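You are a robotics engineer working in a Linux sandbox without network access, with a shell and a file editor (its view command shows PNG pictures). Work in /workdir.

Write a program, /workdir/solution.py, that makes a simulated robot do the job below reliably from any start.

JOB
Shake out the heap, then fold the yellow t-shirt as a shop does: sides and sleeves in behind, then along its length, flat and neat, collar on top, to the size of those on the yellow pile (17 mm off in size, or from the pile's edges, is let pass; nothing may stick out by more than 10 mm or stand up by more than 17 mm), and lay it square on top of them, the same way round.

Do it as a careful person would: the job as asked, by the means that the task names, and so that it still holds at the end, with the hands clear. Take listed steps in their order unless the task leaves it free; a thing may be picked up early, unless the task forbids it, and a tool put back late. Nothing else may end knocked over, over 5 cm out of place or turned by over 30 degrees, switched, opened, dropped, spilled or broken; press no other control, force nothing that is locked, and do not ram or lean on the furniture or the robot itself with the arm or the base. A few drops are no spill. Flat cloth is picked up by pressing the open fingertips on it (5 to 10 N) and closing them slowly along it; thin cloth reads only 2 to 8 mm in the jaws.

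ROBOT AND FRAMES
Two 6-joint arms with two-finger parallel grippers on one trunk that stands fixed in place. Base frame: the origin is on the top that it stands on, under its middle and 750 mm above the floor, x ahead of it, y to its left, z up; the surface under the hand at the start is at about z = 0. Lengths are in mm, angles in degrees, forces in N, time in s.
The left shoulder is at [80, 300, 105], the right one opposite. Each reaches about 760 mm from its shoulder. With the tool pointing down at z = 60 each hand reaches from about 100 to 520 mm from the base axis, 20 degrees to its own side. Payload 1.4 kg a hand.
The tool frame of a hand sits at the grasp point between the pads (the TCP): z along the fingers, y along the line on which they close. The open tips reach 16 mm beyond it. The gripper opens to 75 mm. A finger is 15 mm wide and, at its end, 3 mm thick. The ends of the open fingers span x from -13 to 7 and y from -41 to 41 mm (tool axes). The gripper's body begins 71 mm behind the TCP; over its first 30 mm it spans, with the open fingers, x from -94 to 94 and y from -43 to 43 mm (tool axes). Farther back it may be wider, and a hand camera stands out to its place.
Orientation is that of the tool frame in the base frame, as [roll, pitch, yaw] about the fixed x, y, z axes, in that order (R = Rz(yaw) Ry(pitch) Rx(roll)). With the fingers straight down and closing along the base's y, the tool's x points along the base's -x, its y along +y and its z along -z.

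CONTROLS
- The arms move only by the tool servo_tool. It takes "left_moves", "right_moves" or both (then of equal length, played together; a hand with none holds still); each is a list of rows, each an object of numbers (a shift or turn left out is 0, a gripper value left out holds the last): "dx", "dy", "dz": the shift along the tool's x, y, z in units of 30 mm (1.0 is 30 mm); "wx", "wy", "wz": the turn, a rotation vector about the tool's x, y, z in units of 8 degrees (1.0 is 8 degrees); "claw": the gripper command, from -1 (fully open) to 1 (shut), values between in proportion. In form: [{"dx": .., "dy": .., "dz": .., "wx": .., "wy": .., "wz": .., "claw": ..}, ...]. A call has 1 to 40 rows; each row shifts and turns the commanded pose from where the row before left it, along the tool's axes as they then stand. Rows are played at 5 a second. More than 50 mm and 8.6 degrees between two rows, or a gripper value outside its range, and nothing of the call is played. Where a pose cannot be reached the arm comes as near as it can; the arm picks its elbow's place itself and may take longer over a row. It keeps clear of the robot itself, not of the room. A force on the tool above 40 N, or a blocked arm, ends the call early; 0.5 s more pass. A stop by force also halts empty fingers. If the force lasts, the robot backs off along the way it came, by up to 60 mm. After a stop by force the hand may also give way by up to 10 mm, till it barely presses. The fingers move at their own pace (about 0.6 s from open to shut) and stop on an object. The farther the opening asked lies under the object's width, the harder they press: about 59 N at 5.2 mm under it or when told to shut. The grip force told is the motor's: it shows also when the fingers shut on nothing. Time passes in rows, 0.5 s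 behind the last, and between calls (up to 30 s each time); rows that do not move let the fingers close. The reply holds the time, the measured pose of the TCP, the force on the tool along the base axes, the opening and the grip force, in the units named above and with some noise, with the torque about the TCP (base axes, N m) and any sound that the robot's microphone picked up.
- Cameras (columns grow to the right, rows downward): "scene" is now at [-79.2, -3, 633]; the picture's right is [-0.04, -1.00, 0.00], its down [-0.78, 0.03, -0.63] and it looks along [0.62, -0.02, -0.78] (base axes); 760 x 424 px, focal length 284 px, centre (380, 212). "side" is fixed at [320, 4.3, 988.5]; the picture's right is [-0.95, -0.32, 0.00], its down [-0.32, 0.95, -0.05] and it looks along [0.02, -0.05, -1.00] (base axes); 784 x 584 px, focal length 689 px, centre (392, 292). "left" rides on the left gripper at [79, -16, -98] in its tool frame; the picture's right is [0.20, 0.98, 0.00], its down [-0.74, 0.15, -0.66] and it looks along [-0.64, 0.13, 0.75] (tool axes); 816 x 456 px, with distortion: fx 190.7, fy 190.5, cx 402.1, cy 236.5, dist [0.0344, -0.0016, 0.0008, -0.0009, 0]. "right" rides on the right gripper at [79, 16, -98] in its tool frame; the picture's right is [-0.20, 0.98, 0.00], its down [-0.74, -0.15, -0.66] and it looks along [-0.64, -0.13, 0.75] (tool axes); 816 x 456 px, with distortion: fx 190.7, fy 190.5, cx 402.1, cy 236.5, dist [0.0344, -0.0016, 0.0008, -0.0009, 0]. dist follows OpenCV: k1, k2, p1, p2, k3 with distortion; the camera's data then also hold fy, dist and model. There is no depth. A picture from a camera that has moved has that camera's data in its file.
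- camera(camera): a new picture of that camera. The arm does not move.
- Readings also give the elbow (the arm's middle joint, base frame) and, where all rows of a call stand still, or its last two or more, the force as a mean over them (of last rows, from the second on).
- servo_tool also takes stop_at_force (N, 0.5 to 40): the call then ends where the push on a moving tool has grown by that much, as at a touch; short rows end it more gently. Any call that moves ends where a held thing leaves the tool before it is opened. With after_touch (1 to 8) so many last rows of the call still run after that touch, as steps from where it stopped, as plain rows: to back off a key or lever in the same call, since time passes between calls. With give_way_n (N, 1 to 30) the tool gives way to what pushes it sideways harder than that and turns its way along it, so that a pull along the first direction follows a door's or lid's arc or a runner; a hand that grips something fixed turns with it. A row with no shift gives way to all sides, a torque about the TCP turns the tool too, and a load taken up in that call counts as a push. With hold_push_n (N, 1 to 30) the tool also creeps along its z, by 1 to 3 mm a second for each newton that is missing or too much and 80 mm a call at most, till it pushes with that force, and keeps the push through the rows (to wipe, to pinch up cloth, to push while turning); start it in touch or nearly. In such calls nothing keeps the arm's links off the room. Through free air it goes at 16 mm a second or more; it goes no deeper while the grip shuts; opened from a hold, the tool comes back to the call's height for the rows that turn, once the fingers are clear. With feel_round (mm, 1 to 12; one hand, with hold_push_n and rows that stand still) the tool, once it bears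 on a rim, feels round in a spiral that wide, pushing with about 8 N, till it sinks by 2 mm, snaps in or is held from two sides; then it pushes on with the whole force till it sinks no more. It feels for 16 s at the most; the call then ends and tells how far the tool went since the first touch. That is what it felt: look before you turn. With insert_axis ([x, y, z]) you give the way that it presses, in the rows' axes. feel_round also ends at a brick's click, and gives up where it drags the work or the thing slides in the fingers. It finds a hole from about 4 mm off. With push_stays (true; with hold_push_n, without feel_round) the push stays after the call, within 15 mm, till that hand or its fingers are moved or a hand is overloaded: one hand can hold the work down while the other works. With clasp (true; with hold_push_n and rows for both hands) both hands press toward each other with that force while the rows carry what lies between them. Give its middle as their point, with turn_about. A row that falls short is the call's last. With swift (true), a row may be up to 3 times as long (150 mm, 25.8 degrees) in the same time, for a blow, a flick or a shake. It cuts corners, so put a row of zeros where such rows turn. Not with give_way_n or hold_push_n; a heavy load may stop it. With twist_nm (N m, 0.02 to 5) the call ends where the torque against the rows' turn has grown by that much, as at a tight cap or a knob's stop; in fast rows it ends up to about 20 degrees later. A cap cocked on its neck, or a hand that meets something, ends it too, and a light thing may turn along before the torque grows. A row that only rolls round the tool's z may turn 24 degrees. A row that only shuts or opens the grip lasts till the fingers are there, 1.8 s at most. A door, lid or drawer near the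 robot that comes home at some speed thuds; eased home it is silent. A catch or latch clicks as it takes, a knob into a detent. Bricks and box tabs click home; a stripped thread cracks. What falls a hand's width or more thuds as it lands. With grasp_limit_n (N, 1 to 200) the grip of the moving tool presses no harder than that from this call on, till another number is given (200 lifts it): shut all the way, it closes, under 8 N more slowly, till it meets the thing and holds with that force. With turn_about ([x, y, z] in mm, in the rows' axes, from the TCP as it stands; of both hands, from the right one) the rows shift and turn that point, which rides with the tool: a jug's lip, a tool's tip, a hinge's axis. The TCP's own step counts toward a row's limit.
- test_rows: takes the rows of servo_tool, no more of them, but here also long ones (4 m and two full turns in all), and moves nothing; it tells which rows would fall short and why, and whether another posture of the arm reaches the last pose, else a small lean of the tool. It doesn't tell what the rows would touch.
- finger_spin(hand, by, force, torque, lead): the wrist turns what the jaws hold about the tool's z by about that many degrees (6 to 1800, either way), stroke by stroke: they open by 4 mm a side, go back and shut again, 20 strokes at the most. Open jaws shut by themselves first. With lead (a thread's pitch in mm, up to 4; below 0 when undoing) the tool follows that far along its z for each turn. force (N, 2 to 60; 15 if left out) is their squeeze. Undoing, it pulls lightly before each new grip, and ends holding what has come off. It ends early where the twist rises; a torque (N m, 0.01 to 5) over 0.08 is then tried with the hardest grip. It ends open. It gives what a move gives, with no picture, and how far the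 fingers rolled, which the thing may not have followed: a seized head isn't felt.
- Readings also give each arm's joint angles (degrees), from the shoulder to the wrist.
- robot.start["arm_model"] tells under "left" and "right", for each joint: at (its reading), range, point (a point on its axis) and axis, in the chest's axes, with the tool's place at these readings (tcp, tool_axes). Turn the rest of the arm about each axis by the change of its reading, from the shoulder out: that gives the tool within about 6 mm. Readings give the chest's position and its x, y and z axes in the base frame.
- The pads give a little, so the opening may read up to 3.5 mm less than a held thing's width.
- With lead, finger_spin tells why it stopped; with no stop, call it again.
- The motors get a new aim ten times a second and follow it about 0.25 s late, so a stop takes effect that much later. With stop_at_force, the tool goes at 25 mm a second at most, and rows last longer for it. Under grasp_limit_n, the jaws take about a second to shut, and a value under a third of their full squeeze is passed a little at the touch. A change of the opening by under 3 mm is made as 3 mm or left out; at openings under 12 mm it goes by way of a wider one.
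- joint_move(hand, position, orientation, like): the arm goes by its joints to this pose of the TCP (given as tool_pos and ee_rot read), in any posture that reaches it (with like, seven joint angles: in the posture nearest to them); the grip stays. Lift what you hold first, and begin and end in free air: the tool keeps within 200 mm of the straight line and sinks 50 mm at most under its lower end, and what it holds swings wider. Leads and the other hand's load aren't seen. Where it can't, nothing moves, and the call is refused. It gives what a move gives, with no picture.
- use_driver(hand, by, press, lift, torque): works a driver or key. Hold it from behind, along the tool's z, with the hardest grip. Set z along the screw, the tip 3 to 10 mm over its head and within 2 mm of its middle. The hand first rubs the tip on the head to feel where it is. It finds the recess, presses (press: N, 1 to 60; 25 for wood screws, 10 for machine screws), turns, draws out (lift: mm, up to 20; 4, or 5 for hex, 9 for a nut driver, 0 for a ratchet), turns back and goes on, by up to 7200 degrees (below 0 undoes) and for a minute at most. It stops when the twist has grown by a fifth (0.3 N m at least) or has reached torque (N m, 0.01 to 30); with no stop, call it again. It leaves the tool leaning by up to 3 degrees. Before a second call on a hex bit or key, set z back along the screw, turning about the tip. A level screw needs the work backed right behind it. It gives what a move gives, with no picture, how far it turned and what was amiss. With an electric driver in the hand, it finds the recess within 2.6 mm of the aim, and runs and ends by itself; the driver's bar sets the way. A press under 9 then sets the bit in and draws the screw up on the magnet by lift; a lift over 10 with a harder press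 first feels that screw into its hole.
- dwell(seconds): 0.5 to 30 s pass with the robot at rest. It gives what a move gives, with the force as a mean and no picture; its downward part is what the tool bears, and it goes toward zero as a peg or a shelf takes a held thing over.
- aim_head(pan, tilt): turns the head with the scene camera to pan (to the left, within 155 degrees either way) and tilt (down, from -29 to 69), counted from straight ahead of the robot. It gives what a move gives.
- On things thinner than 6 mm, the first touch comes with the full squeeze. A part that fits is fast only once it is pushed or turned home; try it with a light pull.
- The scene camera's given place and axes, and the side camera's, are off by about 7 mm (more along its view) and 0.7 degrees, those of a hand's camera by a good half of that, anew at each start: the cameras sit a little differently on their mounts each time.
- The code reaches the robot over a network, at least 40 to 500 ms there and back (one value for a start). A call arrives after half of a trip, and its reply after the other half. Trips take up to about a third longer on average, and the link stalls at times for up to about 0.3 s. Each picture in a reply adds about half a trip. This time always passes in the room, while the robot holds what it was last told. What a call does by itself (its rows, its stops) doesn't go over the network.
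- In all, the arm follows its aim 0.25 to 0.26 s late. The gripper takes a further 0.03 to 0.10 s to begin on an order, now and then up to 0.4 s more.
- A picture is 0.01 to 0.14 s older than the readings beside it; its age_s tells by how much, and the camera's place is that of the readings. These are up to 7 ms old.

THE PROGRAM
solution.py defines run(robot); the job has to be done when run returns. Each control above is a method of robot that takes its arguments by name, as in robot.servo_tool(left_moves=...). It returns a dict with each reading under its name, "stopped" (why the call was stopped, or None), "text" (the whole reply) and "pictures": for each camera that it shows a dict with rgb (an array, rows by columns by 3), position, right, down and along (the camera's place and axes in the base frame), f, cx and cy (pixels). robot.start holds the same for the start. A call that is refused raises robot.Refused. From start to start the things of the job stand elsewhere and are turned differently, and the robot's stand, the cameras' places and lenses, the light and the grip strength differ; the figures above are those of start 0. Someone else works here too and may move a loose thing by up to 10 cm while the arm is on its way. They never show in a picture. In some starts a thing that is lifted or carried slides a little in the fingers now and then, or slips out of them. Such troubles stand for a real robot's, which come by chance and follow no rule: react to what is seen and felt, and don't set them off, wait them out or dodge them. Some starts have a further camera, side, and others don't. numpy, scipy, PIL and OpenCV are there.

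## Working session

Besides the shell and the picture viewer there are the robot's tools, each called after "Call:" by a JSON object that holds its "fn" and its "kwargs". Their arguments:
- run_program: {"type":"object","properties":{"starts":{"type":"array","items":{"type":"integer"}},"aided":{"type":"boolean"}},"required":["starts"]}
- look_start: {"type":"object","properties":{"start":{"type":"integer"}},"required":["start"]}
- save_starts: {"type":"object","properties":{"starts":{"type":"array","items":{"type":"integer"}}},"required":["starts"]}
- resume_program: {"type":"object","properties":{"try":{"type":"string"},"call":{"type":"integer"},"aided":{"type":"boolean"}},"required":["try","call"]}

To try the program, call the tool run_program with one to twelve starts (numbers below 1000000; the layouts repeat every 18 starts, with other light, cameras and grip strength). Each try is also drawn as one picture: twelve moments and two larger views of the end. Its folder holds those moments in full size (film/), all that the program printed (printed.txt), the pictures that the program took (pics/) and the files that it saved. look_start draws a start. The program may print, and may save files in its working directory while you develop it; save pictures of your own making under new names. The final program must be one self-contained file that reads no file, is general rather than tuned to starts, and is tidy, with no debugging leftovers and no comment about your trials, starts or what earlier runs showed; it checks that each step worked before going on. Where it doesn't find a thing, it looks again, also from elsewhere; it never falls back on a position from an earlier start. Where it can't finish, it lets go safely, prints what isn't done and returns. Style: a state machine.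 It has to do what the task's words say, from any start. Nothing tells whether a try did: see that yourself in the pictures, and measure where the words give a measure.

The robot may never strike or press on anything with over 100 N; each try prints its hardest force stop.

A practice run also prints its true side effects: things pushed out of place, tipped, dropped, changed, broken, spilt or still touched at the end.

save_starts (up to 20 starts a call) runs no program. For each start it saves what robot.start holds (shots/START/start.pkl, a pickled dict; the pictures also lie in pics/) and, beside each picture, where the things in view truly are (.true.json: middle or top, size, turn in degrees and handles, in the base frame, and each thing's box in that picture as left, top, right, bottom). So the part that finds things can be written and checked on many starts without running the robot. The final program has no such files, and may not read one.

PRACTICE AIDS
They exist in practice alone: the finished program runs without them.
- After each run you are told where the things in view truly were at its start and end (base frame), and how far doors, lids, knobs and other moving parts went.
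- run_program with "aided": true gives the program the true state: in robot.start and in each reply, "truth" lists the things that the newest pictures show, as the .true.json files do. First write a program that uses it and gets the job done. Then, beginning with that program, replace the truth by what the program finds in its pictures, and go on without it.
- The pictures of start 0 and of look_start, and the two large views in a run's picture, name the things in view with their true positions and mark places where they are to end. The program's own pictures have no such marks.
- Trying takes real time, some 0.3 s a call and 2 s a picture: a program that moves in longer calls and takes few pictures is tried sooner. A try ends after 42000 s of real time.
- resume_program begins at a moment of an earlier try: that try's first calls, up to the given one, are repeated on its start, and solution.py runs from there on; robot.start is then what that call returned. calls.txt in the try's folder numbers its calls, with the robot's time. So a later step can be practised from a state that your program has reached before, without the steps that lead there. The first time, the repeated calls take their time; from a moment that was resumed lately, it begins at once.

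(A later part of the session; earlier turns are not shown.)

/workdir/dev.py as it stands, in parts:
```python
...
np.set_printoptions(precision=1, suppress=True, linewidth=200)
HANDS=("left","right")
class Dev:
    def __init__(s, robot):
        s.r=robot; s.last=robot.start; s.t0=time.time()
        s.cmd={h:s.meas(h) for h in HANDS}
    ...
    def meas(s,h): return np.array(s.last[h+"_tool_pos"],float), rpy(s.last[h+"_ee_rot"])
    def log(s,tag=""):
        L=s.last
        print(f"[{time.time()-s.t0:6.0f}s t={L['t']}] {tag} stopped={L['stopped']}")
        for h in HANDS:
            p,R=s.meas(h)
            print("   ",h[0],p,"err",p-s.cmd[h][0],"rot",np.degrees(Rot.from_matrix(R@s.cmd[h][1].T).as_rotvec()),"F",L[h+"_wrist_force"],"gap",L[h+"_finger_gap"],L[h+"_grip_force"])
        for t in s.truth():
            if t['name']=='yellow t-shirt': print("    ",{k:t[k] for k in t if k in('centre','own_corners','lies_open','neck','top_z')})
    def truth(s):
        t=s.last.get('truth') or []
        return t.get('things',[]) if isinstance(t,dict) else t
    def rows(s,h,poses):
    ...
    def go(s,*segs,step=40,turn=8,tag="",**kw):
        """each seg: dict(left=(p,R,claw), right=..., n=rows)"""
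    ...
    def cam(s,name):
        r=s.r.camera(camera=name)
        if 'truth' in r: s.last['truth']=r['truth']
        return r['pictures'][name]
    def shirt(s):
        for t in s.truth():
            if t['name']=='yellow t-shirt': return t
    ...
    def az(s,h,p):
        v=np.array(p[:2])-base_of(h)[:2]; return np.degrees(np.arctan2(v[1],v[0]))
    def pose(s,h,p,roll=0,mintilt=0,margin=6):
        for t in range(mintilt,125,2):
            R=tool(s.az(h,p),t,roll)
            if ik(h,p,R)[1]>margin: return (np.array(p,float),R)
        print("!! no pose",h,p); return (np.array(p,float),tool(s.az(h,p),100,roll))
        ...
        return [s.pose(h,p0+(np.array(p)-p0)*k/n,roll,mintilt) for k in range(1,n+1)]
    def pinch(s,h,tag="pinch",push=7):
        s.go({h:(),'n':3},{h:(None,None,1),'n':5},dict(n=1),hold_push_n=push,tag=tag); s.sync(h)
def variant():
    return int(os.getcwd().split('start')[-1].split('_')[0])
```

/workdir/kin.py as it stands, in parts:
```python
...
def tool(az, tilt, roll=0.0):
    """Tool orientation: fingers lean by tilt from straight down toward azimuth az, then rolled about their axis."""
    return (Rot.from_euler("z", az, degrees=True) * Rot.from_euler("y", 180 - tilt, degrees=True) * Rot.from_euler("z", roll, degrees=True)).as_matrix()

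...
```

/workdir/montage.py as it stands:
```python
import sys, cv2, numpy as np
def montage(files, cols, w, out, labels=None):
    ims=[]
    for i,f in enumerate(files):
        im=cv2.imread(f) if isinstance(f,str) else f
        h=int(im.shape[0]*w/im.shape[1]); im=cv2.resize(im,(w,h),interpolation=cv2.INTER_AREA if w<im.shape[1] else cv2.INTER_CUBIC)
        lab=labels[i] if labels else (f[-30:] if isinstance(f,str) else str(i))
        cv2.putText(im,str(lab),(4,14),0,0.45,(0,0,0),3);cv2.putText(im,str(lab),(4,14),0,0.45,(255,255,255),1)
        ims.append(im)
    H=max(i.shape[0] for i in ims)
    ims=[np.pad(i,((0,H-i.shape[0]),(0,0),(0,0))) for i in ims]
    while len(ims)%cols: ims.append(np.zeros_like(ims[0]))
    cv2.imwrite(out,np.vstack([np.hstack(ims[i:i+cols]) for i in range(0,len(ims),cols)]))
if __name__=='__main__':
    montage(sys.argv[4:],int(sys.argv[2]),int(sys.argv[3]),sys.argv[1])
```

View /workdir/v/a.png

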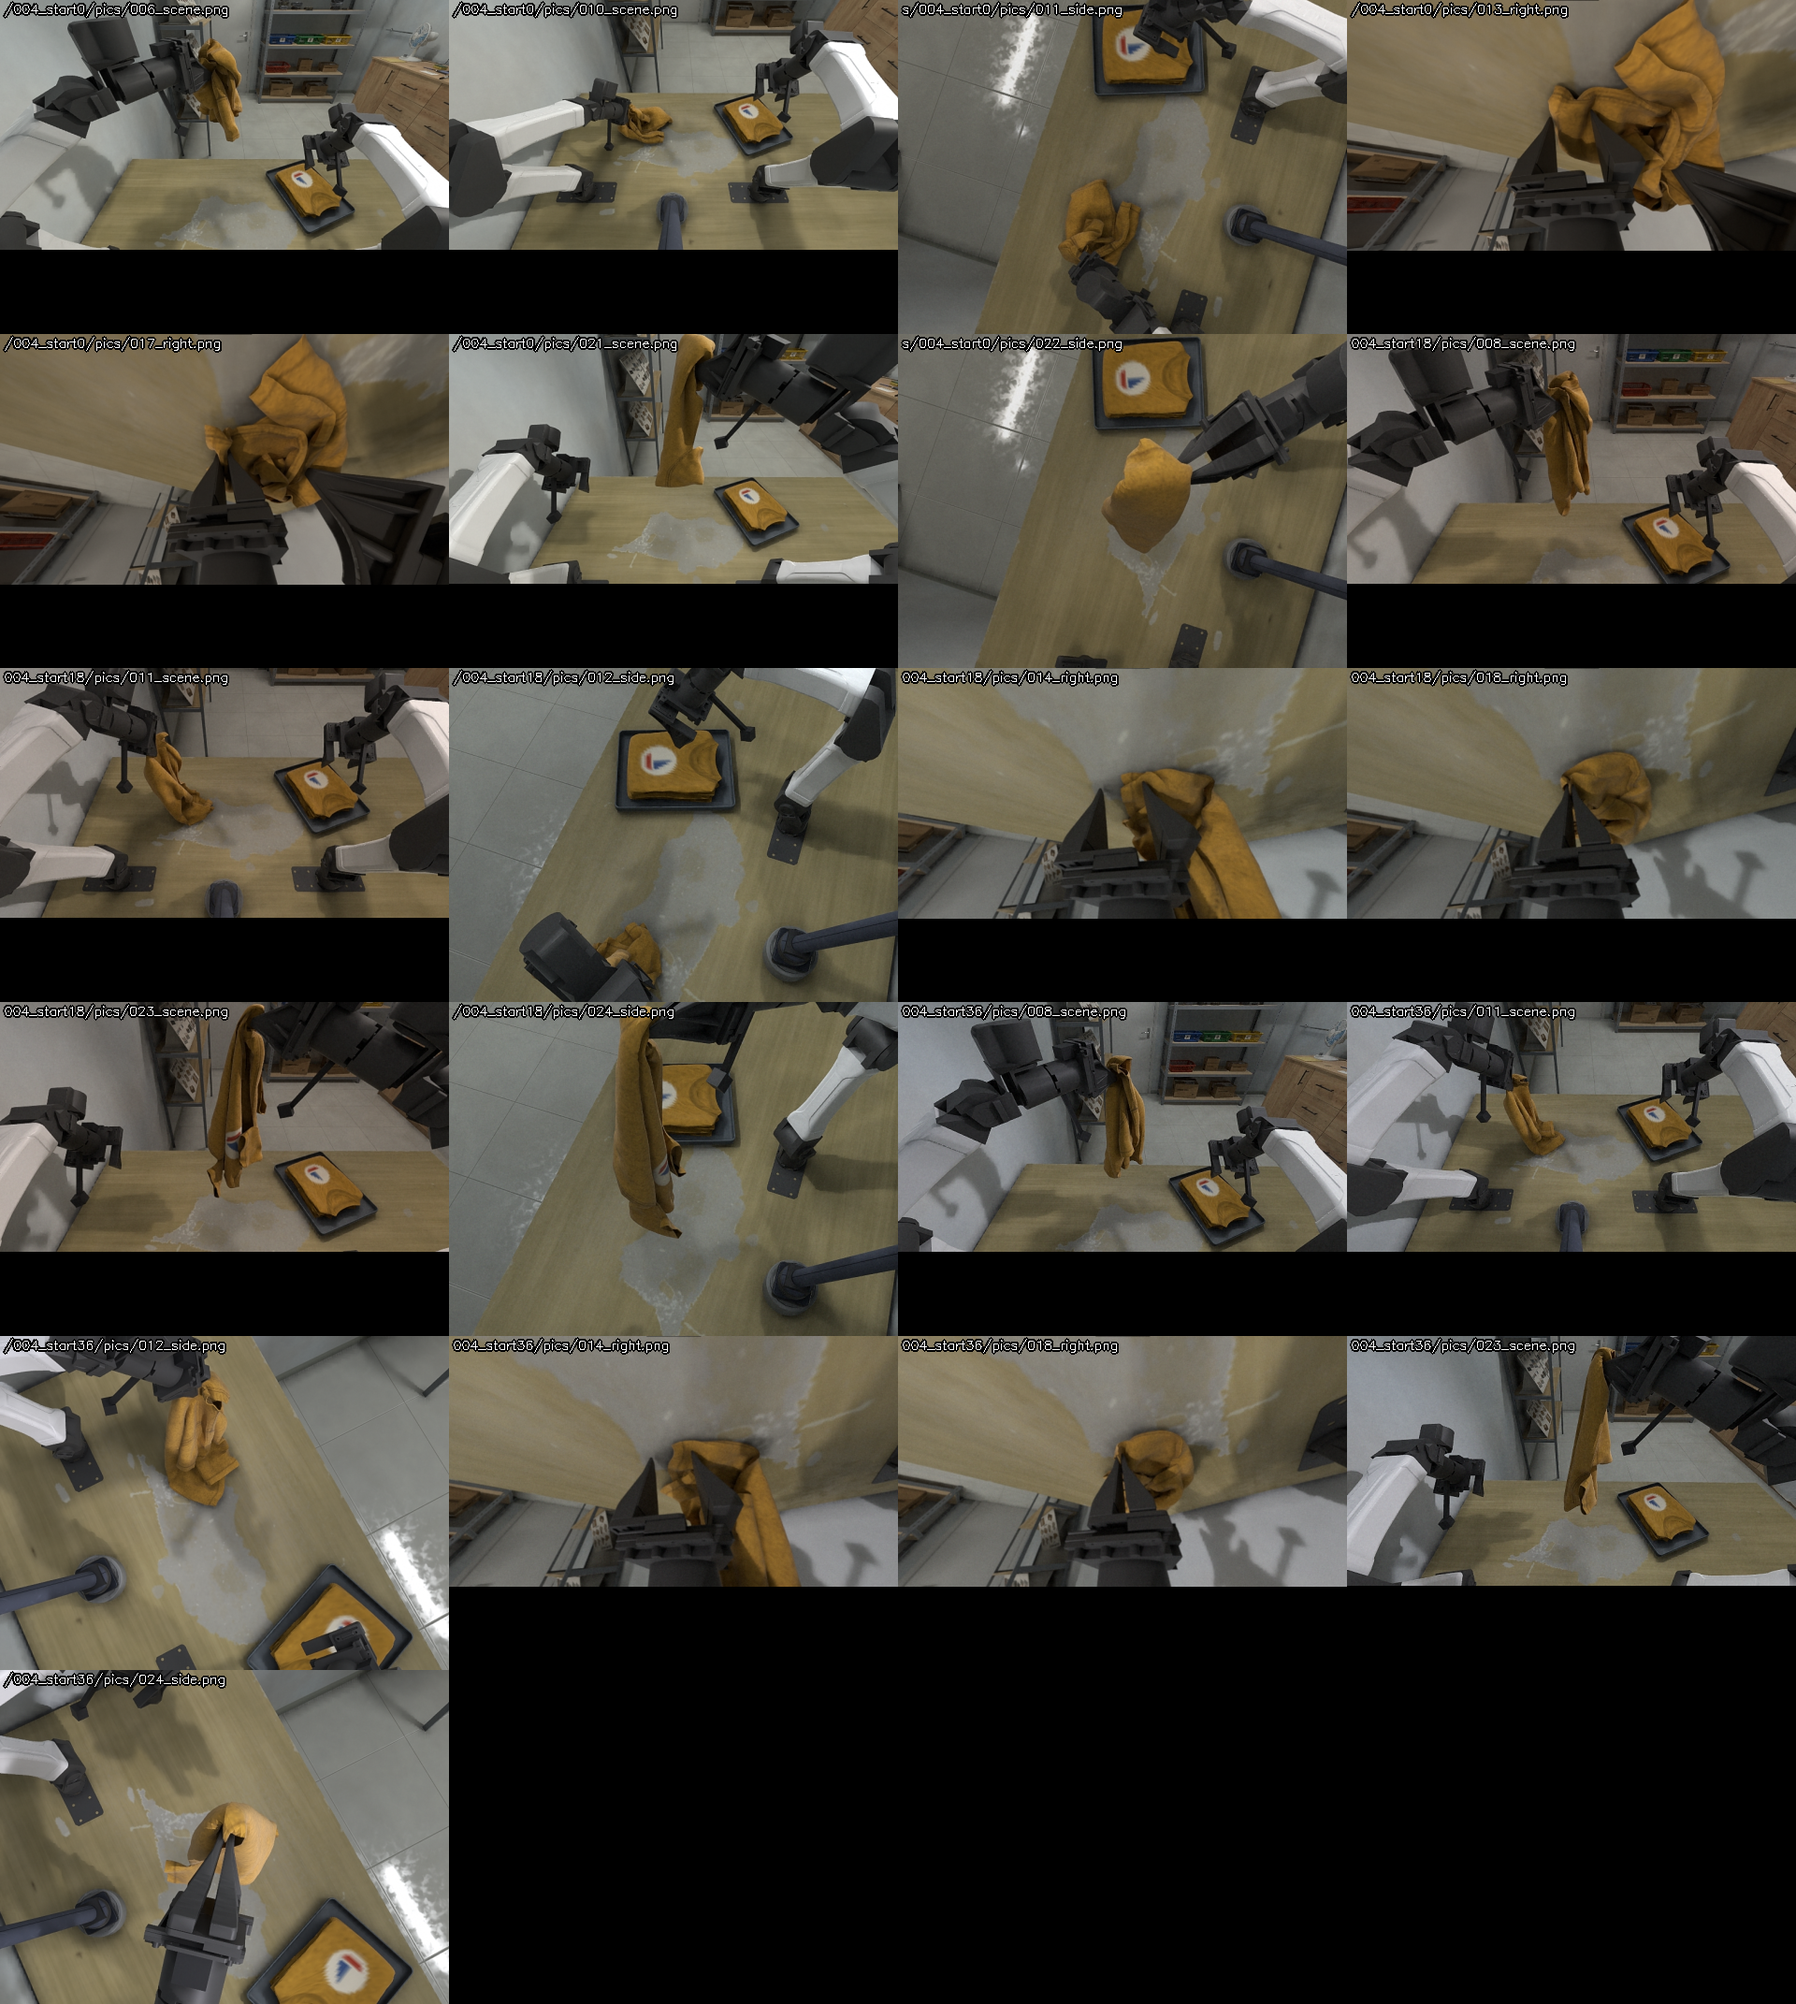

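```bash
cd /workdir; python3 - <<'EOF'
s=open('dev.py').read()
s=s.replace('HANDS=("left","right")','''HANDS=("left","right")
import builtins
def print(*a):
    with open('log.txt','a') as f: builtins.print(*a,file=f)''')
a=s.index("    def log(s"); b=s.index("    def truth(s")
s=s[:a]+'''    def log(s,tag=""):
        L=s.last
        o=f"[{time.time()-s.t0:4.0f}s t={L['t']}] {tag} {L['stopped'] or ''}"
        for h in HANDS:
            p,R=s.meas(h)
            o+=f" | {h[0]} {p.round().astype(int).tolist()} e{(p-s.cmd[h][0]).round().astype(int).tolist()} F{np.round(L[h+'_wrist_force']).astype(int).tolist()} g{L[h+'_finger_gap']}/{L[h+'_grip_force']:.0f}"
        t=s.shirt()
        if t: o+=f"\\n      {np.array(t['own_corners']).astype(int).tolist()} n{np.array(t['neck']).astype(int).tolist()} open {t['lies_open']} top {t['top_z']}"
        print(o)
'''+s[b:]
a=s.index("    def pinch(s"); b=s.index("def variant")
s=s[:a]+'''    def pinch_segs(s,hands,depth=16,nclose=4,lift=45,z=17):
        """hands: {h:(xy,R,claw)}"""
        S=[{h:([*xy,z+50],R,c) for h,(xy,R,c) in hands.items()},
           dict(n=2,**{h:([*xy,z+4],) for h,(xy,R,c) in hands.items()}),
           dict(n=2,**{h:([*xy,z-depth+1],) for h,(xy,R,c) in hands.items()}),
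           dict(n=nclose,**{h:([*xy,z-depth-1],None,1) for h,(xy,R,c) in hands.items()}),
           dict(n=2,**{h:([*xy,z-depth],) for h,(xy,R,c) in hands.items()})]
        return S
    def head(s,pan,tilt):
        s.last=s.r.aim_head(pan=pan,tilt=tilt)
'''+s[b:]
open('dev.py','w').write(s)
EOF
cat > solution.py <<'EOF'
import sys, os
sys.path.insert(0,'/workdir')
from dev import *
def run(robot):
    d=Dev(robot); v=variant()
    c=np.array(d.shirt()['centre']); g=np.array([c[0]-10,c[1]-10,78]); az=d.az('left',g)
    d.go(dict(left=([380,200,160],tool(-20,20)),right=([330,-330,200],tool(0,30))),dict(left=(g+[0,0,70],tool(az,20))),
         dict(left=(g,tool(az,10))),dict(left=(g-[0,0,2],None,1),n=3),dict(left=(g,),n=1),tag="grab")
    top=np.array([330,40,500.])
    def shake(tops,amp=100,k=2):
        segs=[]
        for i in range(k): segs+=[dict(n=1,**{h:(t-[0,0,amp],) for h,t in tops.items()}),dict(n=1,**{h:(t,) for h,t in tops.items()})]
        d.go(*segs,swift=True,tag="shake")
    d.go(dict(left=(g+[0,0,100],tool(az,35))),dict(left=(top,tool(-44,92))),step=48,tag="lift")
    shake(dict(left=top))
    d.head(0,45); d.cam('scene'); d.log()
    def layout(h,top,sgn):
        c=np.array(d.shirt()['own_corners']); k=int(np.argmin(c[:,2])); z0=top[2]-c[k,2]
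        p1=np.array([330,0,z0+5]); p2=np.array([330,sgn*190,z0-130])
        d.go({h:d.pose(h,p1,mintilt=70)},{h:d.pose(h,p2,mintilt=50)},tag="lay")
        d.cam('scene'); d.cam('side'); d.log()
        return k
    def pick(h,k,inward,nclose):
        low=np.array(d.shirt()['own_corners'][k]); xy=low[:2]+inward
        R=d.pose(h,[*xy,60],mintilt=5)[1]
        d.go(*d.pinch_segs({h:(xy,R,-0.3)},nclose=nclose),tag="pinch")
    k=layout('left',top,1)
    ncl=[2,4,6][v%3]
    pick('right',k,np.array([0,10]),ncl)
    top=np.array([300,-50,540.])
    d.go(dict(right=(d.cmd['right'][0]+[0,0,60],),left=(None,None,-1)),dict(right=([330,-20,200],tool(45,40)),left=([300,330,200],tool(0,30))),dict(right=(top,tool(46,100))),step=48,tag="lift2")
    shake(dict(right=top))
    d.cam('scene'); d.log()
    k2=layout('right',top,-1)
    pick('left',k2,np.array([0,-10]),ncl)
    L=np.array([400,215,420.]); Rr=np.array([400,-215,420.])
    d.go(dict(left=(d.cmd['left'][0]+[0,0,80],)),dict(left=d.pose('left',[380,150,250],mintilt=50),right=d.pose('right',[380,-200,330],mintilt=60)),dict(left=d.pose('left',L,mintilt=85),right=d.pose('right',Rr,mintilt=85)),tag="stretch")
    d.cam('scene'); d.log()
    shake(dict(left=L,right=Rr))
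    d.cam('scene'); d.log()
    d.go(dict(left=d.pose('left',[420,215,300],mintilt=60),right=d.pose('right',[420,-215,300],mintilt=60)),dict(left=d.pose('left',[200,205,50],mintilt=20),right=d.pose('right',[200,-205,50],mintilt=20)),tag="lay diag")
    d.head(0,55); d.cam('scene'); d.cam('side'); d.log()
    d.go(dict(right=(None,None,-0.3),n=1),dict(right=(d.cmd['right'][0]+[0,0,90],)),tag="release")
    k3=5-k2 if k2>1 else 2
    low=np.array(d.shirt()['own_corners'][k3])
    pick('right',k3,np.array([-8,0]),ncl)
    L=np.array([420,205,440.]); Rr=np.array([420,-205,440.])
    d.go(dict(right=(d.cmd['right'][0]+[0,0,80],)),dict(left=d.pose('left',[350,180,200],mintilt=50),right=d.pose('right',[380,-150,200],mintilt=50)),dict(left=d.pose('left',L,mintilt=85),right=d.pose('right',Rr,mintilt=85)),tag="stretch")
    d.head(0,45); d.cam('scene'); d.log()
    shake(dict(left=L,right=Rr))
    d.cam('scene'); d.log()
    d.go(dict(left=d.pose('left',[470,205,370],mintilt=75),right=d.pose('right',[470,-205,370],mintilt=75)),dict(left=d.pose('left',[200,180,60],mintilt=10),right=d.pose('right',[200,-180,60],mintilt=10)),dict(left=d.pose('left',[150,180,35]),right=d.pose('right',[150,-180,35])),tag="lay")
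    d.go(dict(left=(None,None,-0.3),right=(None,None,-0.3),n=1),dict(left=d.pose('left',[170,220,130],mintilt=15),right=d.pose('right',[170,-220,130],mintilt=15)),dict(left=([350,330,200],tool(5,30)),right=([350,-330,200],tool(-5,30))),tag="away")
    d.head(0,58); d.cam('scene'); d.cam('side'); d.log()
EOF
```

```text
(no output)
```

Call:
{"fn": "run_program", "kwargs": {"starts": [1,2,6,7,8,9,13,16,20,24,25,26], "aided": true}}

```text
start 1: the program ran to its end; ended at 44 s after 36 calls; force stops 1, the hardest at 49 N; side effects: rs tee is still touched; picture: runs/005_start1/film.png
truly, at the start (base frame, mm): yellow t-shirt middle [381.0, -38.0, 33.0], its own corners (two of the hem, then the upper outer ends) [[398.0, -19.0, 1.0], [385.0, -70.0, 2.0], [409.0, -125.0, 1.0], [335.0, 14.0, 1.0]], the middle of its top edge [381.0, -64.0, 69.0], 18% lying open; folded yellow t-shirt middle [323.0, -430.0, 35.0], turned 84.0 degrees; folded yellow t-shirt middle [323.0, -419.0, 14.0], turned 82.0 degrees; stock tray middle [323.0, -427.0, 11.0], turned 83.0 degrees
truly, at the end (base frame, mm): yellow t-shirt middle [332.0, 141.0, 18.0], its own corners (two of the hem, then the upper outer ends) [[266.0, 7.0, 5.0], [309.0, 5.0, 31.0], [410.0, 129.0, 7.0], [313.0, 83.0, 25.0]], the middle of its top edge [418.0, 230.0, 17.0], 34% lying open

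start 2: the program ran to its end; ended at 85 s after 36 calls; force stops 0; side effects: none; picture: runs/005_start2/film.png
truly, at the start (base frame, mm): yellow t-shirt middle [352.0, 95.0, 33.0], its own corners (two of the hem, then the upper outer ends) [[365.0, 117.0, 1.0], [364.0, 65.0, 2.0], [399.0, 17.0, 1.0], [296.0, 136.0, 1.0]], the middle of its top edge [359.0, 70.0, 69.0], 18% lying open; folded yellow t-shirt middle [308.0, -399.0, 35.0], turned 72.0 degrees; folded yellow t-shirt middle [310.0, -394.0, 14.0], turned 70.0 degrees; stock tray middle [309.0, -396.0, 11.0], turned 71.0 degrees
truly, at the end (base frame, mm): yellow t-shirt middle [236.0, 127.0, 25.0], its own corners (two of the hem, then the upper outer ends) [[194.0, -103.0, 2.0], [282.0, 68.0, 19.0], [215.0, 252.0, 1.0], [222.0, 221.0, 35.0]], the middle of its top edge [202.0, 229.0, 1.0], 29% lying open; folded yellow t-shirt middle [308.0, -399.0, 35.0], turned 72.0 degrees; folded yellow t-shirt middle [310.0, -394.0, 14.0], turned 70.0 degrees; stock tray middle [309.0, -396.0, 11.0], turned 71.0 degrees

start 6: the program ran to its end; ended at 63 s after 36 calls; force stops 0; side effects: none; picture: runs/005_start6/film.png
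truly, at the start (base frame, mm): yellow t-shirt middle [304.0, 33.0, 33.0], its own corners (two of the hem, then the upper outer ends) [[326.0, 45.0, 1.0], [298.0, 1.0, 2.0], [304.0, -58.0, 1.0], [277.0, 96.0, 1.0]], the middle of its top edge [296.0, 8.0, 69.0], 18% lying open; folded yellow t-shirt middle [347.0, -409.0, 35.0], turned 109.0 degrees; folded yellow t-shirt middle [343.0, -406.0, 14.0], turned 107.0 degrees; stock tray middle [346.0, -406.0, 11.0], turned 108.0 degrees
truly, at the end (base frame, mm): yellow t-shirt middle [301.0, 194.0, 23.0], its own corners (two of the hem, then the upper outer ends) [[424.0, 158.0, 2.0], [382.0, 135.0, 2.0], [218.0, 204.0, 29.0], [433.0, 235.0, 1.0]], the middle of its top edge [244.0, 259.0, 2.0], 26% lying open; folded yellow t-shirt middle [347.0, -409.0, 35.0], turned 109.0 degrees; folded yellow t-shirt middle [343.0, -406.0, 14.0], turned 107.0 degrees; stock tray middle [346.0, -406.0, 11.0], turned 108.0 degrees

start 7: the program ran to its end; ended at 71 s after 36 calls; force stops 0; side effects: none; picture: runs/005_start7/film.png
truly, at the start (base frame, mm): yellow t-shirt middle [318.0, -63.0, 33.0], its own corners (two of the hem, then the upper outer ends) [[333.0, -43.0, 1.0], [326.0, -94.0, 2.0], [356.0, -146.0, 1.0], [266.0, -17.0, 1.0]], the middle of its top edge [322.0, -90.0, 69.0], 18% lying open; folded yellow t-shirt middle [293.0, -483.0, 35.0], turned 95.0 degrees; folded yellow t-shirt middle [289.0, -481.0, 14.0], turned 94.0 degrees; stock tray middle [293.0, -480.0, 11.0], turned 94.0 degrees
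truly, at the end (base frame, mm): yellow t-shirt middle [262.0, 94.0, 21.0], its own corners (two of the hem, then the upper outer ends) [[296.0, 52.0, 8.0], [337.0, -39.0, 8.0], [259.0, 216.0, 12.0], [254.0, 245.0, 2.0]], the middle of its top edge [328.0, 131.0, 3.0], 25% lying open

start 8: the program ran to its end; ended at 81 s after 36 calls; force stops 0; side effects: none; picture: runs/005_start8/film.png
truly, at the start (base frame, mm): yellow t-shirt middle [366.0, -66.0, 33.0], its own corners (two of the hem, then the upper outer ends) [[378.0, -44.0, 1.0], [378.0, -96.0, 2.0], [414.0, -143.0, 1.0], [309.0, -27.0, 1.0]], the middle of its top edge [373.0, -91.0, 69.0], 18% lying open; folded yellow t-shirt middle [338.0, -446.0, 35.0], turned 96.0 degrees; folded yellow t-shirt middle [334.0, -445.0, 14.0], turned 95.0 degrees; stock tray middle [337.0, -443.0, 11.0], turned 96.0 degrees
truly, at the end (base frame, mm): yellow t-shirt middle [393.0, 194.0, 20.0], its own corners (two of the hem, then the upper outer ends) [[366.0, 199.0, 1.0], [432.0, 175.0, 11.0], [185.0, 195.0, 4.0], [471.0, 192.0, 1.0]], the middle of its top edge [415.0, 238.0, 33.0], 29% lying open; folded yellow t-shirt middle [338.0, -446.0, 35.0], turned 96.0 degrees; folded yellow t-shirt middle [334.0, -445.0, 14.0], turned 95.0 degrees; stock tray middle [337.0, -443.0, 11.0], turned 96.0 degrees

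start 9: the program ran to its end; ended at 56 s after 36 calls; force stops 0; side effects: none; picture: runs/005_start9/film.png
truly, at the start (base frame, mm): yellow t-shirt middle [366.0, -91.0, 33.0], its own corners (two of the hem, then the upper outer ends) [[386.0, -76.0, 1.0], [365.0, -124.0, 2.0], [380.0, -182.0, 1.0], [329.0, -33.0, 1.0]], the middle of its top edge [362.0, -118.0, 69.0], 18% lying open; folded yellow t-shirt middle [294.0, -420.0, 35.0], turned 78.0 degrees; folded yellow t-shirt middle [295.0, -410.0, 14.0], turned 76.0 degrees; stock tray middle [294.0, -417.0, 11.0], turned 77.0 degrees
truly, at the end (base frame, mm): yellow t-shirt middle [280.0, -201.0, 24.0], its own corners (two of the hem, then the upper outer ends) [[355.0, -158.0, 2.0], [343.0, -203.0, 2.0], [318.0, -256.0, 31.0], [261.0, -217.0, 1.0]], the middle of its top edge [166.0, -211.0, 45.0], 24% lying open; folded yellow t-shirt middle [294.0, -420.0, 35.0], turned 78.0 degrees; folded yellow t-shirt middle [295.0, -410.0, 14.0], turned 76.0 degrees; stock tray middle [294.0, -417.0, 11.0], turned 77.0 degrees

start 13: the program ran to its end; ended at 86 s after 36 calls; force stops 0; side effects: none; picture: runs/005_start13/film.png
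truly, at the start (base frame, mm): yellow t-shirt middle [319.0, -73.0, 33.0], its own corners (two of the hem, then the upper outer ends) [[336.0, -55.0, 1.0], [323.0, -105.0, 2.0], [345.0, -160.0, 1.0], [274.0, -20.0, 1.0]], the middle of its top edge [319.0, -99.0, 69.0], 18% lying open; folded yellow t-shirt middle [309.0, -438.0, 35.0], turned 102.0 degrees; folded yellow t-shirt middle [305.0, -438.0, 14.0], turned 100.0 degrees; stock tray middle [308.0, -435.0, 11.0], turned 101.0 degrees
truly, at the end (base frame, mm): yellow t-shirt middle [393.0, 202.0, 17.0], its own corners (two of the hem, then the upper outer ends) [[385.0, 228.0, 2.0], [397.0, 209.0, 6.0], [170.0, 183.0, 3.0], [515.0, 193.0, 1.0]], the middle of its top edge [366.0, 276.0, 3.0], 32% lying open; folded yellow t-shirt middle [309.0, -438.0, 35.0], turned 102.0 degrees; folded yellow t-shirt middle [305.0, -438.0, 14.0], turned 100.0 degrees; stock tray middle [308.0, -435.0, 11.0], turned 101.0 degrees

start 16: the program ran to its end; ended at 63 s after 36 calls; force stops 0; side effects: none; picture: runs/005_start16/film.png
truly, at the start (base frame, mm): yellow t-shirt middle [390.0, -102.0, 33.0], its own corners (two of the hem, then the upper outer ends) [[402.0, -80.0, 1.0], [402.0, -132.0, 2.0], [437.0, -180.0, 1.0], [334.0, -62.0, 1.0]], the middle of its top edge [397.0, -128.0, 69.0], 18% lying open; folded yellow t-shirt middle [321.0, -454.0, 35.0], turned 114.0 degrees; folded yellow t-shirt middle [318.0, -448.0, 14.0], turned 112.0 degrees; stock tray middle [320.0, -451.0, 11.0], turned 113.0 degrees
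truly, at the end (base frame, mm): yellow t-shirt middle [377.0, 260.0, 20.0], its own corners (two of the hem, then the upper outer ends) [[339.0, 296.0, 2.0], [549.0, 375.0, 10.0], [490.0, 334.0, 1.0], [168.0, 237.0, 10.0]], the middle of its top edge [403.0, 162.0, 6.0], 32% lying open; folded yellow t-shirt middle [321.0, -454.0, 35.0], turned 114.0 degrees; folded yellow t-shirt middle [318.0, -448.0, 14.0], turned 112.0 degrees; stock tray middle [320.0, -451.0, 11.0], turned 113.0 degrees

start 20: the program ran to its end; ended at 75 s after 36 calls; force stops 0; side effects: none; picture: runs/005_start20/film.png
truly, at the start (base frame, mm): yellow t-shirt middle [352.0, 95.0, 33.0], its own corners (two of the hem, then the upper outer ends) [[365.0, 117.0, 1.0], [364.0, 65.0, 2.0], [399.0, 17.0, 1.0], [296.0, 136.0, 1.0]], the middle of its top edge [359.0, 70.0, 69.0], 18% lying open; folded yellow t-shirt middle [308.0, -399.0, 35.0], turned 72.0 degrees; folded yellow t-shirt middle [310.0, -394.0, 14.0], turned 70.0 degrees; stock tray middle [309.0, -396.0, 11.0], turned 71.0 degrees
truly, at the end (base frame, mm): yellow t-shirt middle [378.0, 190.0, 18.0], its own corners (two of the hem, then the upper outer ends) [[369.0, 199.0, 1.0], [452.0, 161.0, 14.0], [154.0, 172.0, 10.0], [444.0, 180.0, 1.0]], the middle of its top edge [382.0, 243.0, 18.0], 30% lying open; folded yellow t-shirt middle [308.0, -399.0, 35.0], turned 72.0 degrees; folded yellow t-shirt middle [310.0, -394.0, 14.0], turned 70.0 degrees; stock tray middle [309.0, -396.0, 11.0], turned 71.0 degrees

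start 24: the program ran to its end; ended at 65 s after 36 calls; force stops 0; side effects: rs tee is still touched; picture: runs/005_start24/film.png
truly, at the start (base frame, mm): yellow t-shirt middle [304.0, 33.0, 33.0], its own corners (two of the hem, then the upper outer ends) [[326.0, 45.0, 1.0], [298.0, 1.0, 2.0], [304.0, -58.0, 1.0], [277.0, 96.0, 1.0]], the middle of its top edge [296.0, 8.0, 69.0], 18% lying open; folded yellow t-shirt middle [347.0, -409.0, 35.0], turned 109.0 degrees; folded yellow t-shirt middle [343.0, -406.0, 14.0], turned 107.0 degrees; stock tray middle [346.0, -406.0, 11.0], turned 108.0 degrees
truly, at the end (base frame, mm): yellow t-shirt middle [267.0, 104.0, 27.0], its own corners (two of the hem, then the upper outer ends) [[253.0, -83.0, 27.0], [345.0, -8.0, 4.0], [374.0, 139.0, 2.0], [224.0, 194.0, 59.0]], the middle of its top edge [293.0, 185.0, 2.0], 33% lying open; folded yellow t-shirt middle [343.0, -406.0, 14.0], turned 107.0 degrees; folded yellow t-shirt middle [347.0, -409.0, 35.0], turned 109.0 degrees; stock tray middle [346.0, -406.0, 11.0], turned 108.0 degrees

start 25: the program ran to its end; ended at 85 s after 36 calls; force stops 0; side effects: none; picture: runs/005_start25/film.png
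truly, at the start (base frame, mm): yellow t-shirt middle [318.0, -63.0, 33.0], its own corners (two of the hem, then the upper outer ends) [[333.0, -43.0, 1.0], [326.0, -94.0, 2.0], [356.0, -146.0, 1.0], [266.0, -17.0, 1.0]], the middle of its top edge [322.0, -90.0, 69.0], 18% lying open; folded yellow t-shirt middle [293.0, -483.0, 35.0], turned 95.0 degrees; folded yellow t-shirt middle [289.0, -481.0, 14.0], turned 94.0 degrees; stock tray middle [293.0, -480.0, 11.0], turned 94.0 degrees
truly, at the end (base frame, mm): yellow t-shirt middle [369.0, 190.0, 16.0], its own corners (two of the hem, then the upper outer ends) [[399.0, 187.0, 1.0], [411.0, 157.0, 1.0], [183.0, 185.0, 23.0], [442.0, 149.0, 1.0]], the middle of its top edge [387.0, 257.0, 12.0], 32% lying open; folded yellow t-shirt middle [293.0, -483.0, 35.0], turned 95.0 degrees; folded yellow t-shirt middle [289.0, -481.0, 14.0], turned 94.0 degrees; stock tray middle [293.0, -480.0, 11.0], turned 94.0 degrees

start 26: the program ran to its end; ended at 66 s after 36 calls; force stops 0; side effects: none; picture: runs/005_start26/film.png
truly, at the start (base frame, mm): yellow t-shirt middle [366.0, -66.0, 33.0], its own corners (two of the hem, then the upper outer ends) [[378.0, -44.0, 1.0], [378.0, -96.0, 2.0], [414.0, -143.0, 1.0], [309.0, -27.0, 1.0]], the middle of its top edge [373.0, -91.0, 69.0], 18% lying open; folded yellow t-shirt middle [338.0, -446.0, 35.0], turned 96.0 degrees; folded yellow t-shirt middle [334.0, -445.0, 14.0], turned 95.0 degrees; stock tray middle [337.0, -443.0, 11.0], turned 96.0 degrees
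truly, at the end (base frame, mm): yellow t-shirt middle [368.0, 188.0, 18.0], its own corners (two of the hem, then the upper outer ends) [[386.0, 190.0, 2.0], [412.0, 169.0, 3.0], [171.0, 193.0, 12.0], [494.0, 171.0, 1.0]], the middle of its top edge [357.0, 256.0, 12.0], 32% lying open; folded yellow t-shirt middle [338.0, -446.0, 35.0], turned 96.0 degrees; folded yellow t-shirt middle [334.0, -445.0, 14.0], turned 95.0 degrees; stock tray middle [337.0, -443.0, 11.0], turned 96.0 degrees
```

```bash
cd /workdir; for s in 1 2 6 7 8 9 13 16 20 24 25 26; do f=runs/005_start$s; echo $s $(stat -c %y $f/solution.py | cut -c12-19) $(stat -c %y $f/log.txt| cut -c12-19) $(grep -o '^\[ *[0-9]*s t=[0-9.]*' $f/log.txt | tail -1) $(grep -E "pinch|grab|stretch" $f/log.txt | grep -oE ' g[0-9.]+/[0-9]+' | tr -d '\n'); done; grep -v '^\[.*\]  *|' runs/005_start13/log.txt | cut -c1-170 | awk '!/^      /{print; getline; print}' | head -60
```

```text
1 01:51:22 01:59:38 [ 495s t=43.5 g4.3/53 g75.0/0 g4.3/54 g4.3/53 g71.0/0 g4.3/54 g0.0/31 g4.3/53 g0.0/32 g48.7/0 g0.0/32 g0.0/41
2 01:51:06 02:10:41 [1174s t=83.6 g4.8/11 g75.0/0 g4.8/10 g6.4/16 g8.6/22 g4.6/53 g8.6/21 g4.8/53 g8.0/19 g49.0/0 g8.0/19 g0.0/41
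6 01:51:06 02:04:30 [ 803s t=62.5 g4.3/56 g74.9/0 g4.3/56 g4.7/37 g5.4/26 g4.3/35 g4.7/56 g4.7/36 g4.3/56 g49.3/0 g4.3/55 g0.0/36
7 01:51:22 02:08:06 [1004s t=70.8 g8.4/25 g75.0/0 g8.1/22 g6.7/35 g3.1/16 g6.4/33 g3.4/18 g6.7/35 g3.1/15 g48.2/0 g3.1/15 g0.0/45
8 01:51:21 02:05:47 [ 865s t=80.0 g6.7/19 g74.9/0 g6.7/18 g3.2/56 g2.6/56 g3.2/56 g2.6/56 g3.2/56 g2.6/56 g0.0/43 g2.6/56 g0.0/43
9 01:51:22 01:59:41 [ 498s t=55.4 g75.0/0 g75.0/0 g0.0/41 g5.3/22 g0.0/42 g4.1/60 g0.0/43 g4.1/60 g0.0/42 g0.0/46 g0.0/43 g0.0/46
13 01:51:21 02:07:33 [ 971s t=85.1 g6.5/55 g75.1/0 g6.5/55 g4.6/55 g4.6/11 g4.6/55 g4.6/10 g4.6/55 g4.6/11 g0.0/42 g4.6/10 g0.0/42
16 01:51:22 02:03:09 [ 706s t=62.9 g74.9/0 g74.9/0 g0.0/38 g9.4/54 g1.0/54 g8.6/52 g0.8/54 g8.8/52 g0.8/54 g0.0/42 g0.8/54 g0.0/42
20 01:51:05 02:03:55 [ 769s t=73.9 g5.9/10 g75.0/0 g5.9/8 g3.7/53 g3.7/43 g3.4/53 g3.4/43 g3.4/53 g3.4/43 g0.0/41 g3.4/43 g0.0/41
24 01:51:06 02:05:18 [ 851s t=63.8 g6.3/18 g74.9/0 g6.3/17 g4.5/56 g4.5/19 g4.5/56 g3.5/56 g4.5/56 g3.5/56 g48.3/0 g3.5/56 g0.0/43
25 01:51:06 02:08:02 [1015s t=84.8 g8.4/17 g75.0/0 g8.1/15 g4.3/8 g4.5/16 g2.7/58 g4.3/15 g2.7/58 g4.3/15 g0.0/40 g4.3/15 g0.0/40
26 01:51:06 02:04:23 [ 797s t=65.3 g6.7/34 g74.9/0 g6.4/34 g3.8/47 g4.8/56 g3.8/46 g4.5/56 g3.8/46 g4.5/56 g0.0/43 g4.5/56 g0.0/43
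[  41s t=5.2] grab  | l [310, -83, 76] e[1, 0, -2] F[-4, 6, -2] g6.5/55 | r [329, -331, 200] e[-1, -1, 0] F[1, 0, 0] g75.1/0
      [[337, -53, 1], [323, -105, 2], [345, -161, 1], [274, -20, 1]] n[328, -111, 69] open 0.17 top 88.0
[  84s t=8.4] lift  | l [334, 37, 492] e[4, -3, -8] F[-2, 0, -5] g6.5/54 | r [329, -331, 200] e[-1, -1, 0] F[1, 0, 1] g75.1/0
      [[381, 22, 125], [333, -45, 219], [353, -43, 403], [344, -21, 298]] n[332, 22, 515] open 0.09 top 541.0
[ 109s t=9.9] shake  | l [326, 32, 496] e[-4, -8, -4] F[1, 1, -2] g6.5/55 | r [328, -331, 200] e[-2, -1, 0] F[1, 1, 0] g75.1/0
      [[356, 12, 122], [299, -50, 226], [332, -47, 405], [323, -28, 303]] n[324, 18, 520] open 0.09 top 544.0
[ 173s t=14.5] lay  | l [328, 191, 245] e[-2, 1, -2] F[2, -2, 2] g6.5/55 | r [328, -331, 200] e[-2, -1, 0] F[0, 0, 0] g75.1/0
      [[299, 30, 2], [326, 76, 10], [350, 124, 130], [329, 152, 38]] n[350, 170, 261] open 0.17 top 273.0
[ 438s t=26.4] pinch  | l [328, 191, 245] e[-2, 1, -2] F[0, -1, 1] g6.5/55 | r [298, 44, 20] e[-1, 4, 19] F[0, 1, 7] g4.6/55
      [[294, 39, 1], [330, 77, 16], [365, 160, 119], [329, 154, 37]] n[350, 170, 261] open 0.16 top 273.0
[ 483s t=30.1] lift2  | l [302, 332, 201] e[2, 2, 1] F[0, -1, -2] g75.1/0 | r [300, -49, 536] e[0, 1, -4] F[-1, -1, -5] g4.6/55
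      [[308, -35, 531], [283, -71, 350], [311, 55, 135], [250, 11, 239]] n[261, -40, 159] open 0.11 top 567.0
[ 495s t=31.7] shake  | l [302, 332, 201] e[2, 2, 1] F[0, 0, 0] g75.1/0 | r [307, -38, 535] e[7, 12, -5] F[-2, 0, -4] g4.6/55
      [[315, -24, 531], [295, -63, 347], [297, 10, 126], [246, -1, 232]] n[251, -58, 160] open 0.11 top 567.0
[ 520s t=34.9] lay  | l [302, 332, 201] e[2, 2, 1] F[0, -1, -1] g75.1/0 | r [328, -186, 284] e[-2, 4, 0] F[1, 1, 4] g4.6/55
      [[334, -182, 267], [336, -230, 73], [332, 50, 1], [293, -31, 17]] n[303, -16, 4] open 0.2 top 301.0
[ 666s t=50.2] pinch  | l [341, 45, 19] e[7, 5, 18] F[1, 0, 6] g4.6/11 | r [328, -186, 283] e[-2, 4, 0] F[0, 0, 2] g4.6/55
      [[334, -182, 267], [319, -214, 71], [346, 55, 1], [293, -25, 21]] n[304, -12, 6] open 0.18 top 301.0
[ 704s t=53.7] stretch  | l [402, 212, 412] e[2, -3, -8] F[0, -2, 0] g4.6/10 | r [397, -210, 415] e[-3, 5, -5] F[1, 0, 3] g4.6/55
      [[410, -204, 407], [451, -62, 271], [422, 204, 396], [417, -98, 121]] n[437, 129, 221] open 0.15 top 448.0
[ 732s t=55.8] shake  | l [402, 215, 414] e[2, 0, -6] F[0, 0, -1] g4.6/10 | r [403, -217, 414] e[3, -2, -6] F[-2, 0, -5] g4.6/55
      [[417, -211, 406], [470, -57, 283], [422, 208, 399], [416, -101, 122]] n[431, 128, 224] open 0.17 top 449.0
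[ 774s t=59.3] lay diag  | l [228, 202, 82] e[28, -3, 32] F[1, 0, 0] g4.6/11 | r [230, -206, 84] e[30, -1, 34] F[2, 0, 2] g4.3/55
      [[232, -206, 65], [374, -61, 25], [232, 202, 59], [424, -108, 1]] n[383, 130, 2] open 0.45 top 93.0
[ 822s t=63.4] release  | l [228, 202, 82] e[28, -3, 32] F[0, 0, 0] g4.6/10 | r [220, -210, 174] e[20, -5, 34] F[0, -1, -3] g48.6/0
      [[234, -226, 13], [373, -62, 27], [232, 202, 59], [424, -108, 1]] n[383, 130, 2] open 0.5 top 93.0
[ 861s t=68.8] pinch  | l [228, 202, 82] e[28, -3, 32] F[1, 0, 0] g4.6/11 | r [452, -117, 57] e[36, -9, 56] F[-1, 0, 1] g0.0/42
      [[234, -226, 13], [373, -62, 27], [232, 202, 59], [424, -108, 1]] n[383, 130, 2] open 0.5 top 93.0
[ 889s t=72.6] stretch  | l [417, 227, 479] e[-3, 22, 39] F[-2, 1, -6] g4.6/10 | r [413, -228, 486] e[-7, -23, 46] F[-1, 0, -4] g0.0/42
      [[424, 215, 23], [373, 193, 188], [437, 221, 465], [512, 213, 54]] n[430, 284, 285] open 0.1 top 498.0
[ 916s t=75.9] shake  | l [421, 225, 480] e[1, 20, 40] F[1, 1, -3] g4.6/10 | r [420, -226, 486] e[0, -21, 46] F[-1, 0, -2] g0.0/42
      [[383, 231, 25], [372, 182, 189], [442, 220, 465], [492, 215, 52]] n[430, 290, 287] open 0.11 top 499.0
[ 956s t=80.5] lay  | l [181, 180, 62] e[31, 0, 26] F[-2, 0, -1] g4.6/10 | r [181, -179, 64] e[31, 1, 29] F[1, 1, 0] g0.0/42
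      [[385, 228, 2], [397, 209, 6], [180, 187, 39], [515, 193, 1]] n[366, 275, 2] open 0.31 top 63.0
[ 968s t=83.7] away  | l [359, 339, 238] e[9, 9, 38] F[-3, -2, -4] g48.9/0 | r [358, -343, 237] e[8, -13, 37] F[-2, 1, -4] g48.3/0
      [[385, 228, 2], [397, 209, 6], [170, 183, 3], [515, 193, 1]] n[366, 276, 3] open 0.32 top 52.0
```

```bash
cd /workdir; head -3 runs/005_start9/log.txt | cut -c1-300;  grep -n "!!" runs/005_start*/log.txt | cut -c1-120 | awk -F: '{c[$1]++; if(c[$1]<=2)print}'; grep -E "^\[" runs/005_start1/log.txt | grep -v '\]  *|' | cut -c1-260 | sed -n 5,11p; ls runs/005_start13/pics/*.png | tr '\n' ' '; python3 - <<'EOF'
import glob
from montage import montage
fs=[];labs=[]
for s in (2,6,8,13,20,24,25,26):
    sc=sorted(glob.glob(f'runs/005_start{s}/pics/*_scene.png')); sd=sorted(glob.glob(f'runs/005_start{s}/pics/*_side.png'))
    fs+=[sc[6],sd[3]]; labs+=[s,s]
import cv2
ims=[cv2.imread(f) for f in fs]
ims=[im[:,97:663] if im.shape[1]==760 else im for im in ims]
montage(ims,4,470,'v/a.png',labs)
EOF
```

```text
!! limit left [ 356. -101.  148.] [-53.6  57.   13.8  89.2   0.    0. ] -2.68985594233078
!! limit left [ 356. -101.  113.] [-53.6  61.3  13.8  90.    0.    0. ] -3.4708404887693405
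!! limit left [ 356. -101.   78.] [-53.6  65.6  13.8  90.6   0.   -0. ] -5.354219379891106
runs/005_start16/log.txt:1:!! limit left [380.  -73.  149.5] [-49.4  56.5  13.8  89.8   0.4  -1.2] -1.7555161022992394
runs/005_start16/log.txt:2:!! limit left [ 380. -112.  148.] [-52.2  58.4  13.8  87.9   0.    0. ] -12.520631873416733
runs/005_start9/log.txt:1:!! limit left [ 356. -101.  148.] [-53.6  57.   13.8  89.2   0.    0. ] -2.68985594233078
runs/005_start9/log.txt:2:!! limit left [ 356. -101.  113.] [-53.6  61.3  13.8  90.    0.    0. ] -3.4708404887693405
[ 210s t=20.2] pinch  | l [330, 187, 252] e[0, -3, -1] F[1, 0, 0] g4.3/54 | r [283, 65, 21] e[-3, 4, 20] F[-2, -2, 5] g4.3/53
[ 232s t=21.3] lift2  | l [338, 202, 264] e[38, -128, 64] F[2, 4, 2] g74.5/0 | r [278, 52, 42] e[-22, 102, -498] F[-4, -8, -2] g4.3/53
[ 253s t=22.3] shake  | l [334, 190, 262] e[34, -140, 62] F[-1, 0, 1] g75.0/0 | r [266, 32, 45] e[-34, 82, -495] F[-2, -3, -1] g4.3/53
[ 277s t=23.5] lay  | l [333, 190, 258] e[33, -140, 58] F[0, 1, 0] g75.0/0 | r [266, 33, 42] e[-64, 223, -361] F[0, 0, 0] g4.3/53
[ 310s t=24.8] pinch  | l [332, 190, 255] e[-78, 71, 254] F[-1, 0, 0] g71.0/0 | r [266, 33, 42] e[-64, 223, -361] F[0, -2, 0] g4.3/54
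[ 351s t=26.9] stretch  | l [208, 250, 357] e[-192, 34, -63] F[0, -1, 0] g0.0/31 | r [268, 24, 20] e[-132, 239, -400] F[-3, 0, 15] g4.3/53
[ 376s t=28.3] shake  | l [201, 250, 308] e[-199, 35, -112] F[-1, 0, -3] g0.0/31 | r [260, 4, 16] e[-140, 220, -404] F[0, 4, 16] g4.3/53
runs/005_start13/pics/000_left.png runs/005_start13/pics/000_right.png runs/005_start13/pics/000_scene.png runs/005_start13/pics/000_side.png runs/005_start13/pics/007_scene.png runs/005_start13/pics/009_scene.png runs/005_start13/pics/010_side.png runs/005_start13/pics/016_scene.png runs/005_start13/pics/018_scene.png runs/005_start13/pics/019_side.png runs/005_start13/pics/023_scene.png runs/005_start13/pics/025_scene.png runs/005_start13/pics/028_scene.png runs/005_start13/pics/029_side.png runs/005_start13/pics/036_scene.png runs/005_start13/pics/038_scene.png runs/005_start13/pics/043_scene.png runs/005_start13/pics/044_side.png 
```

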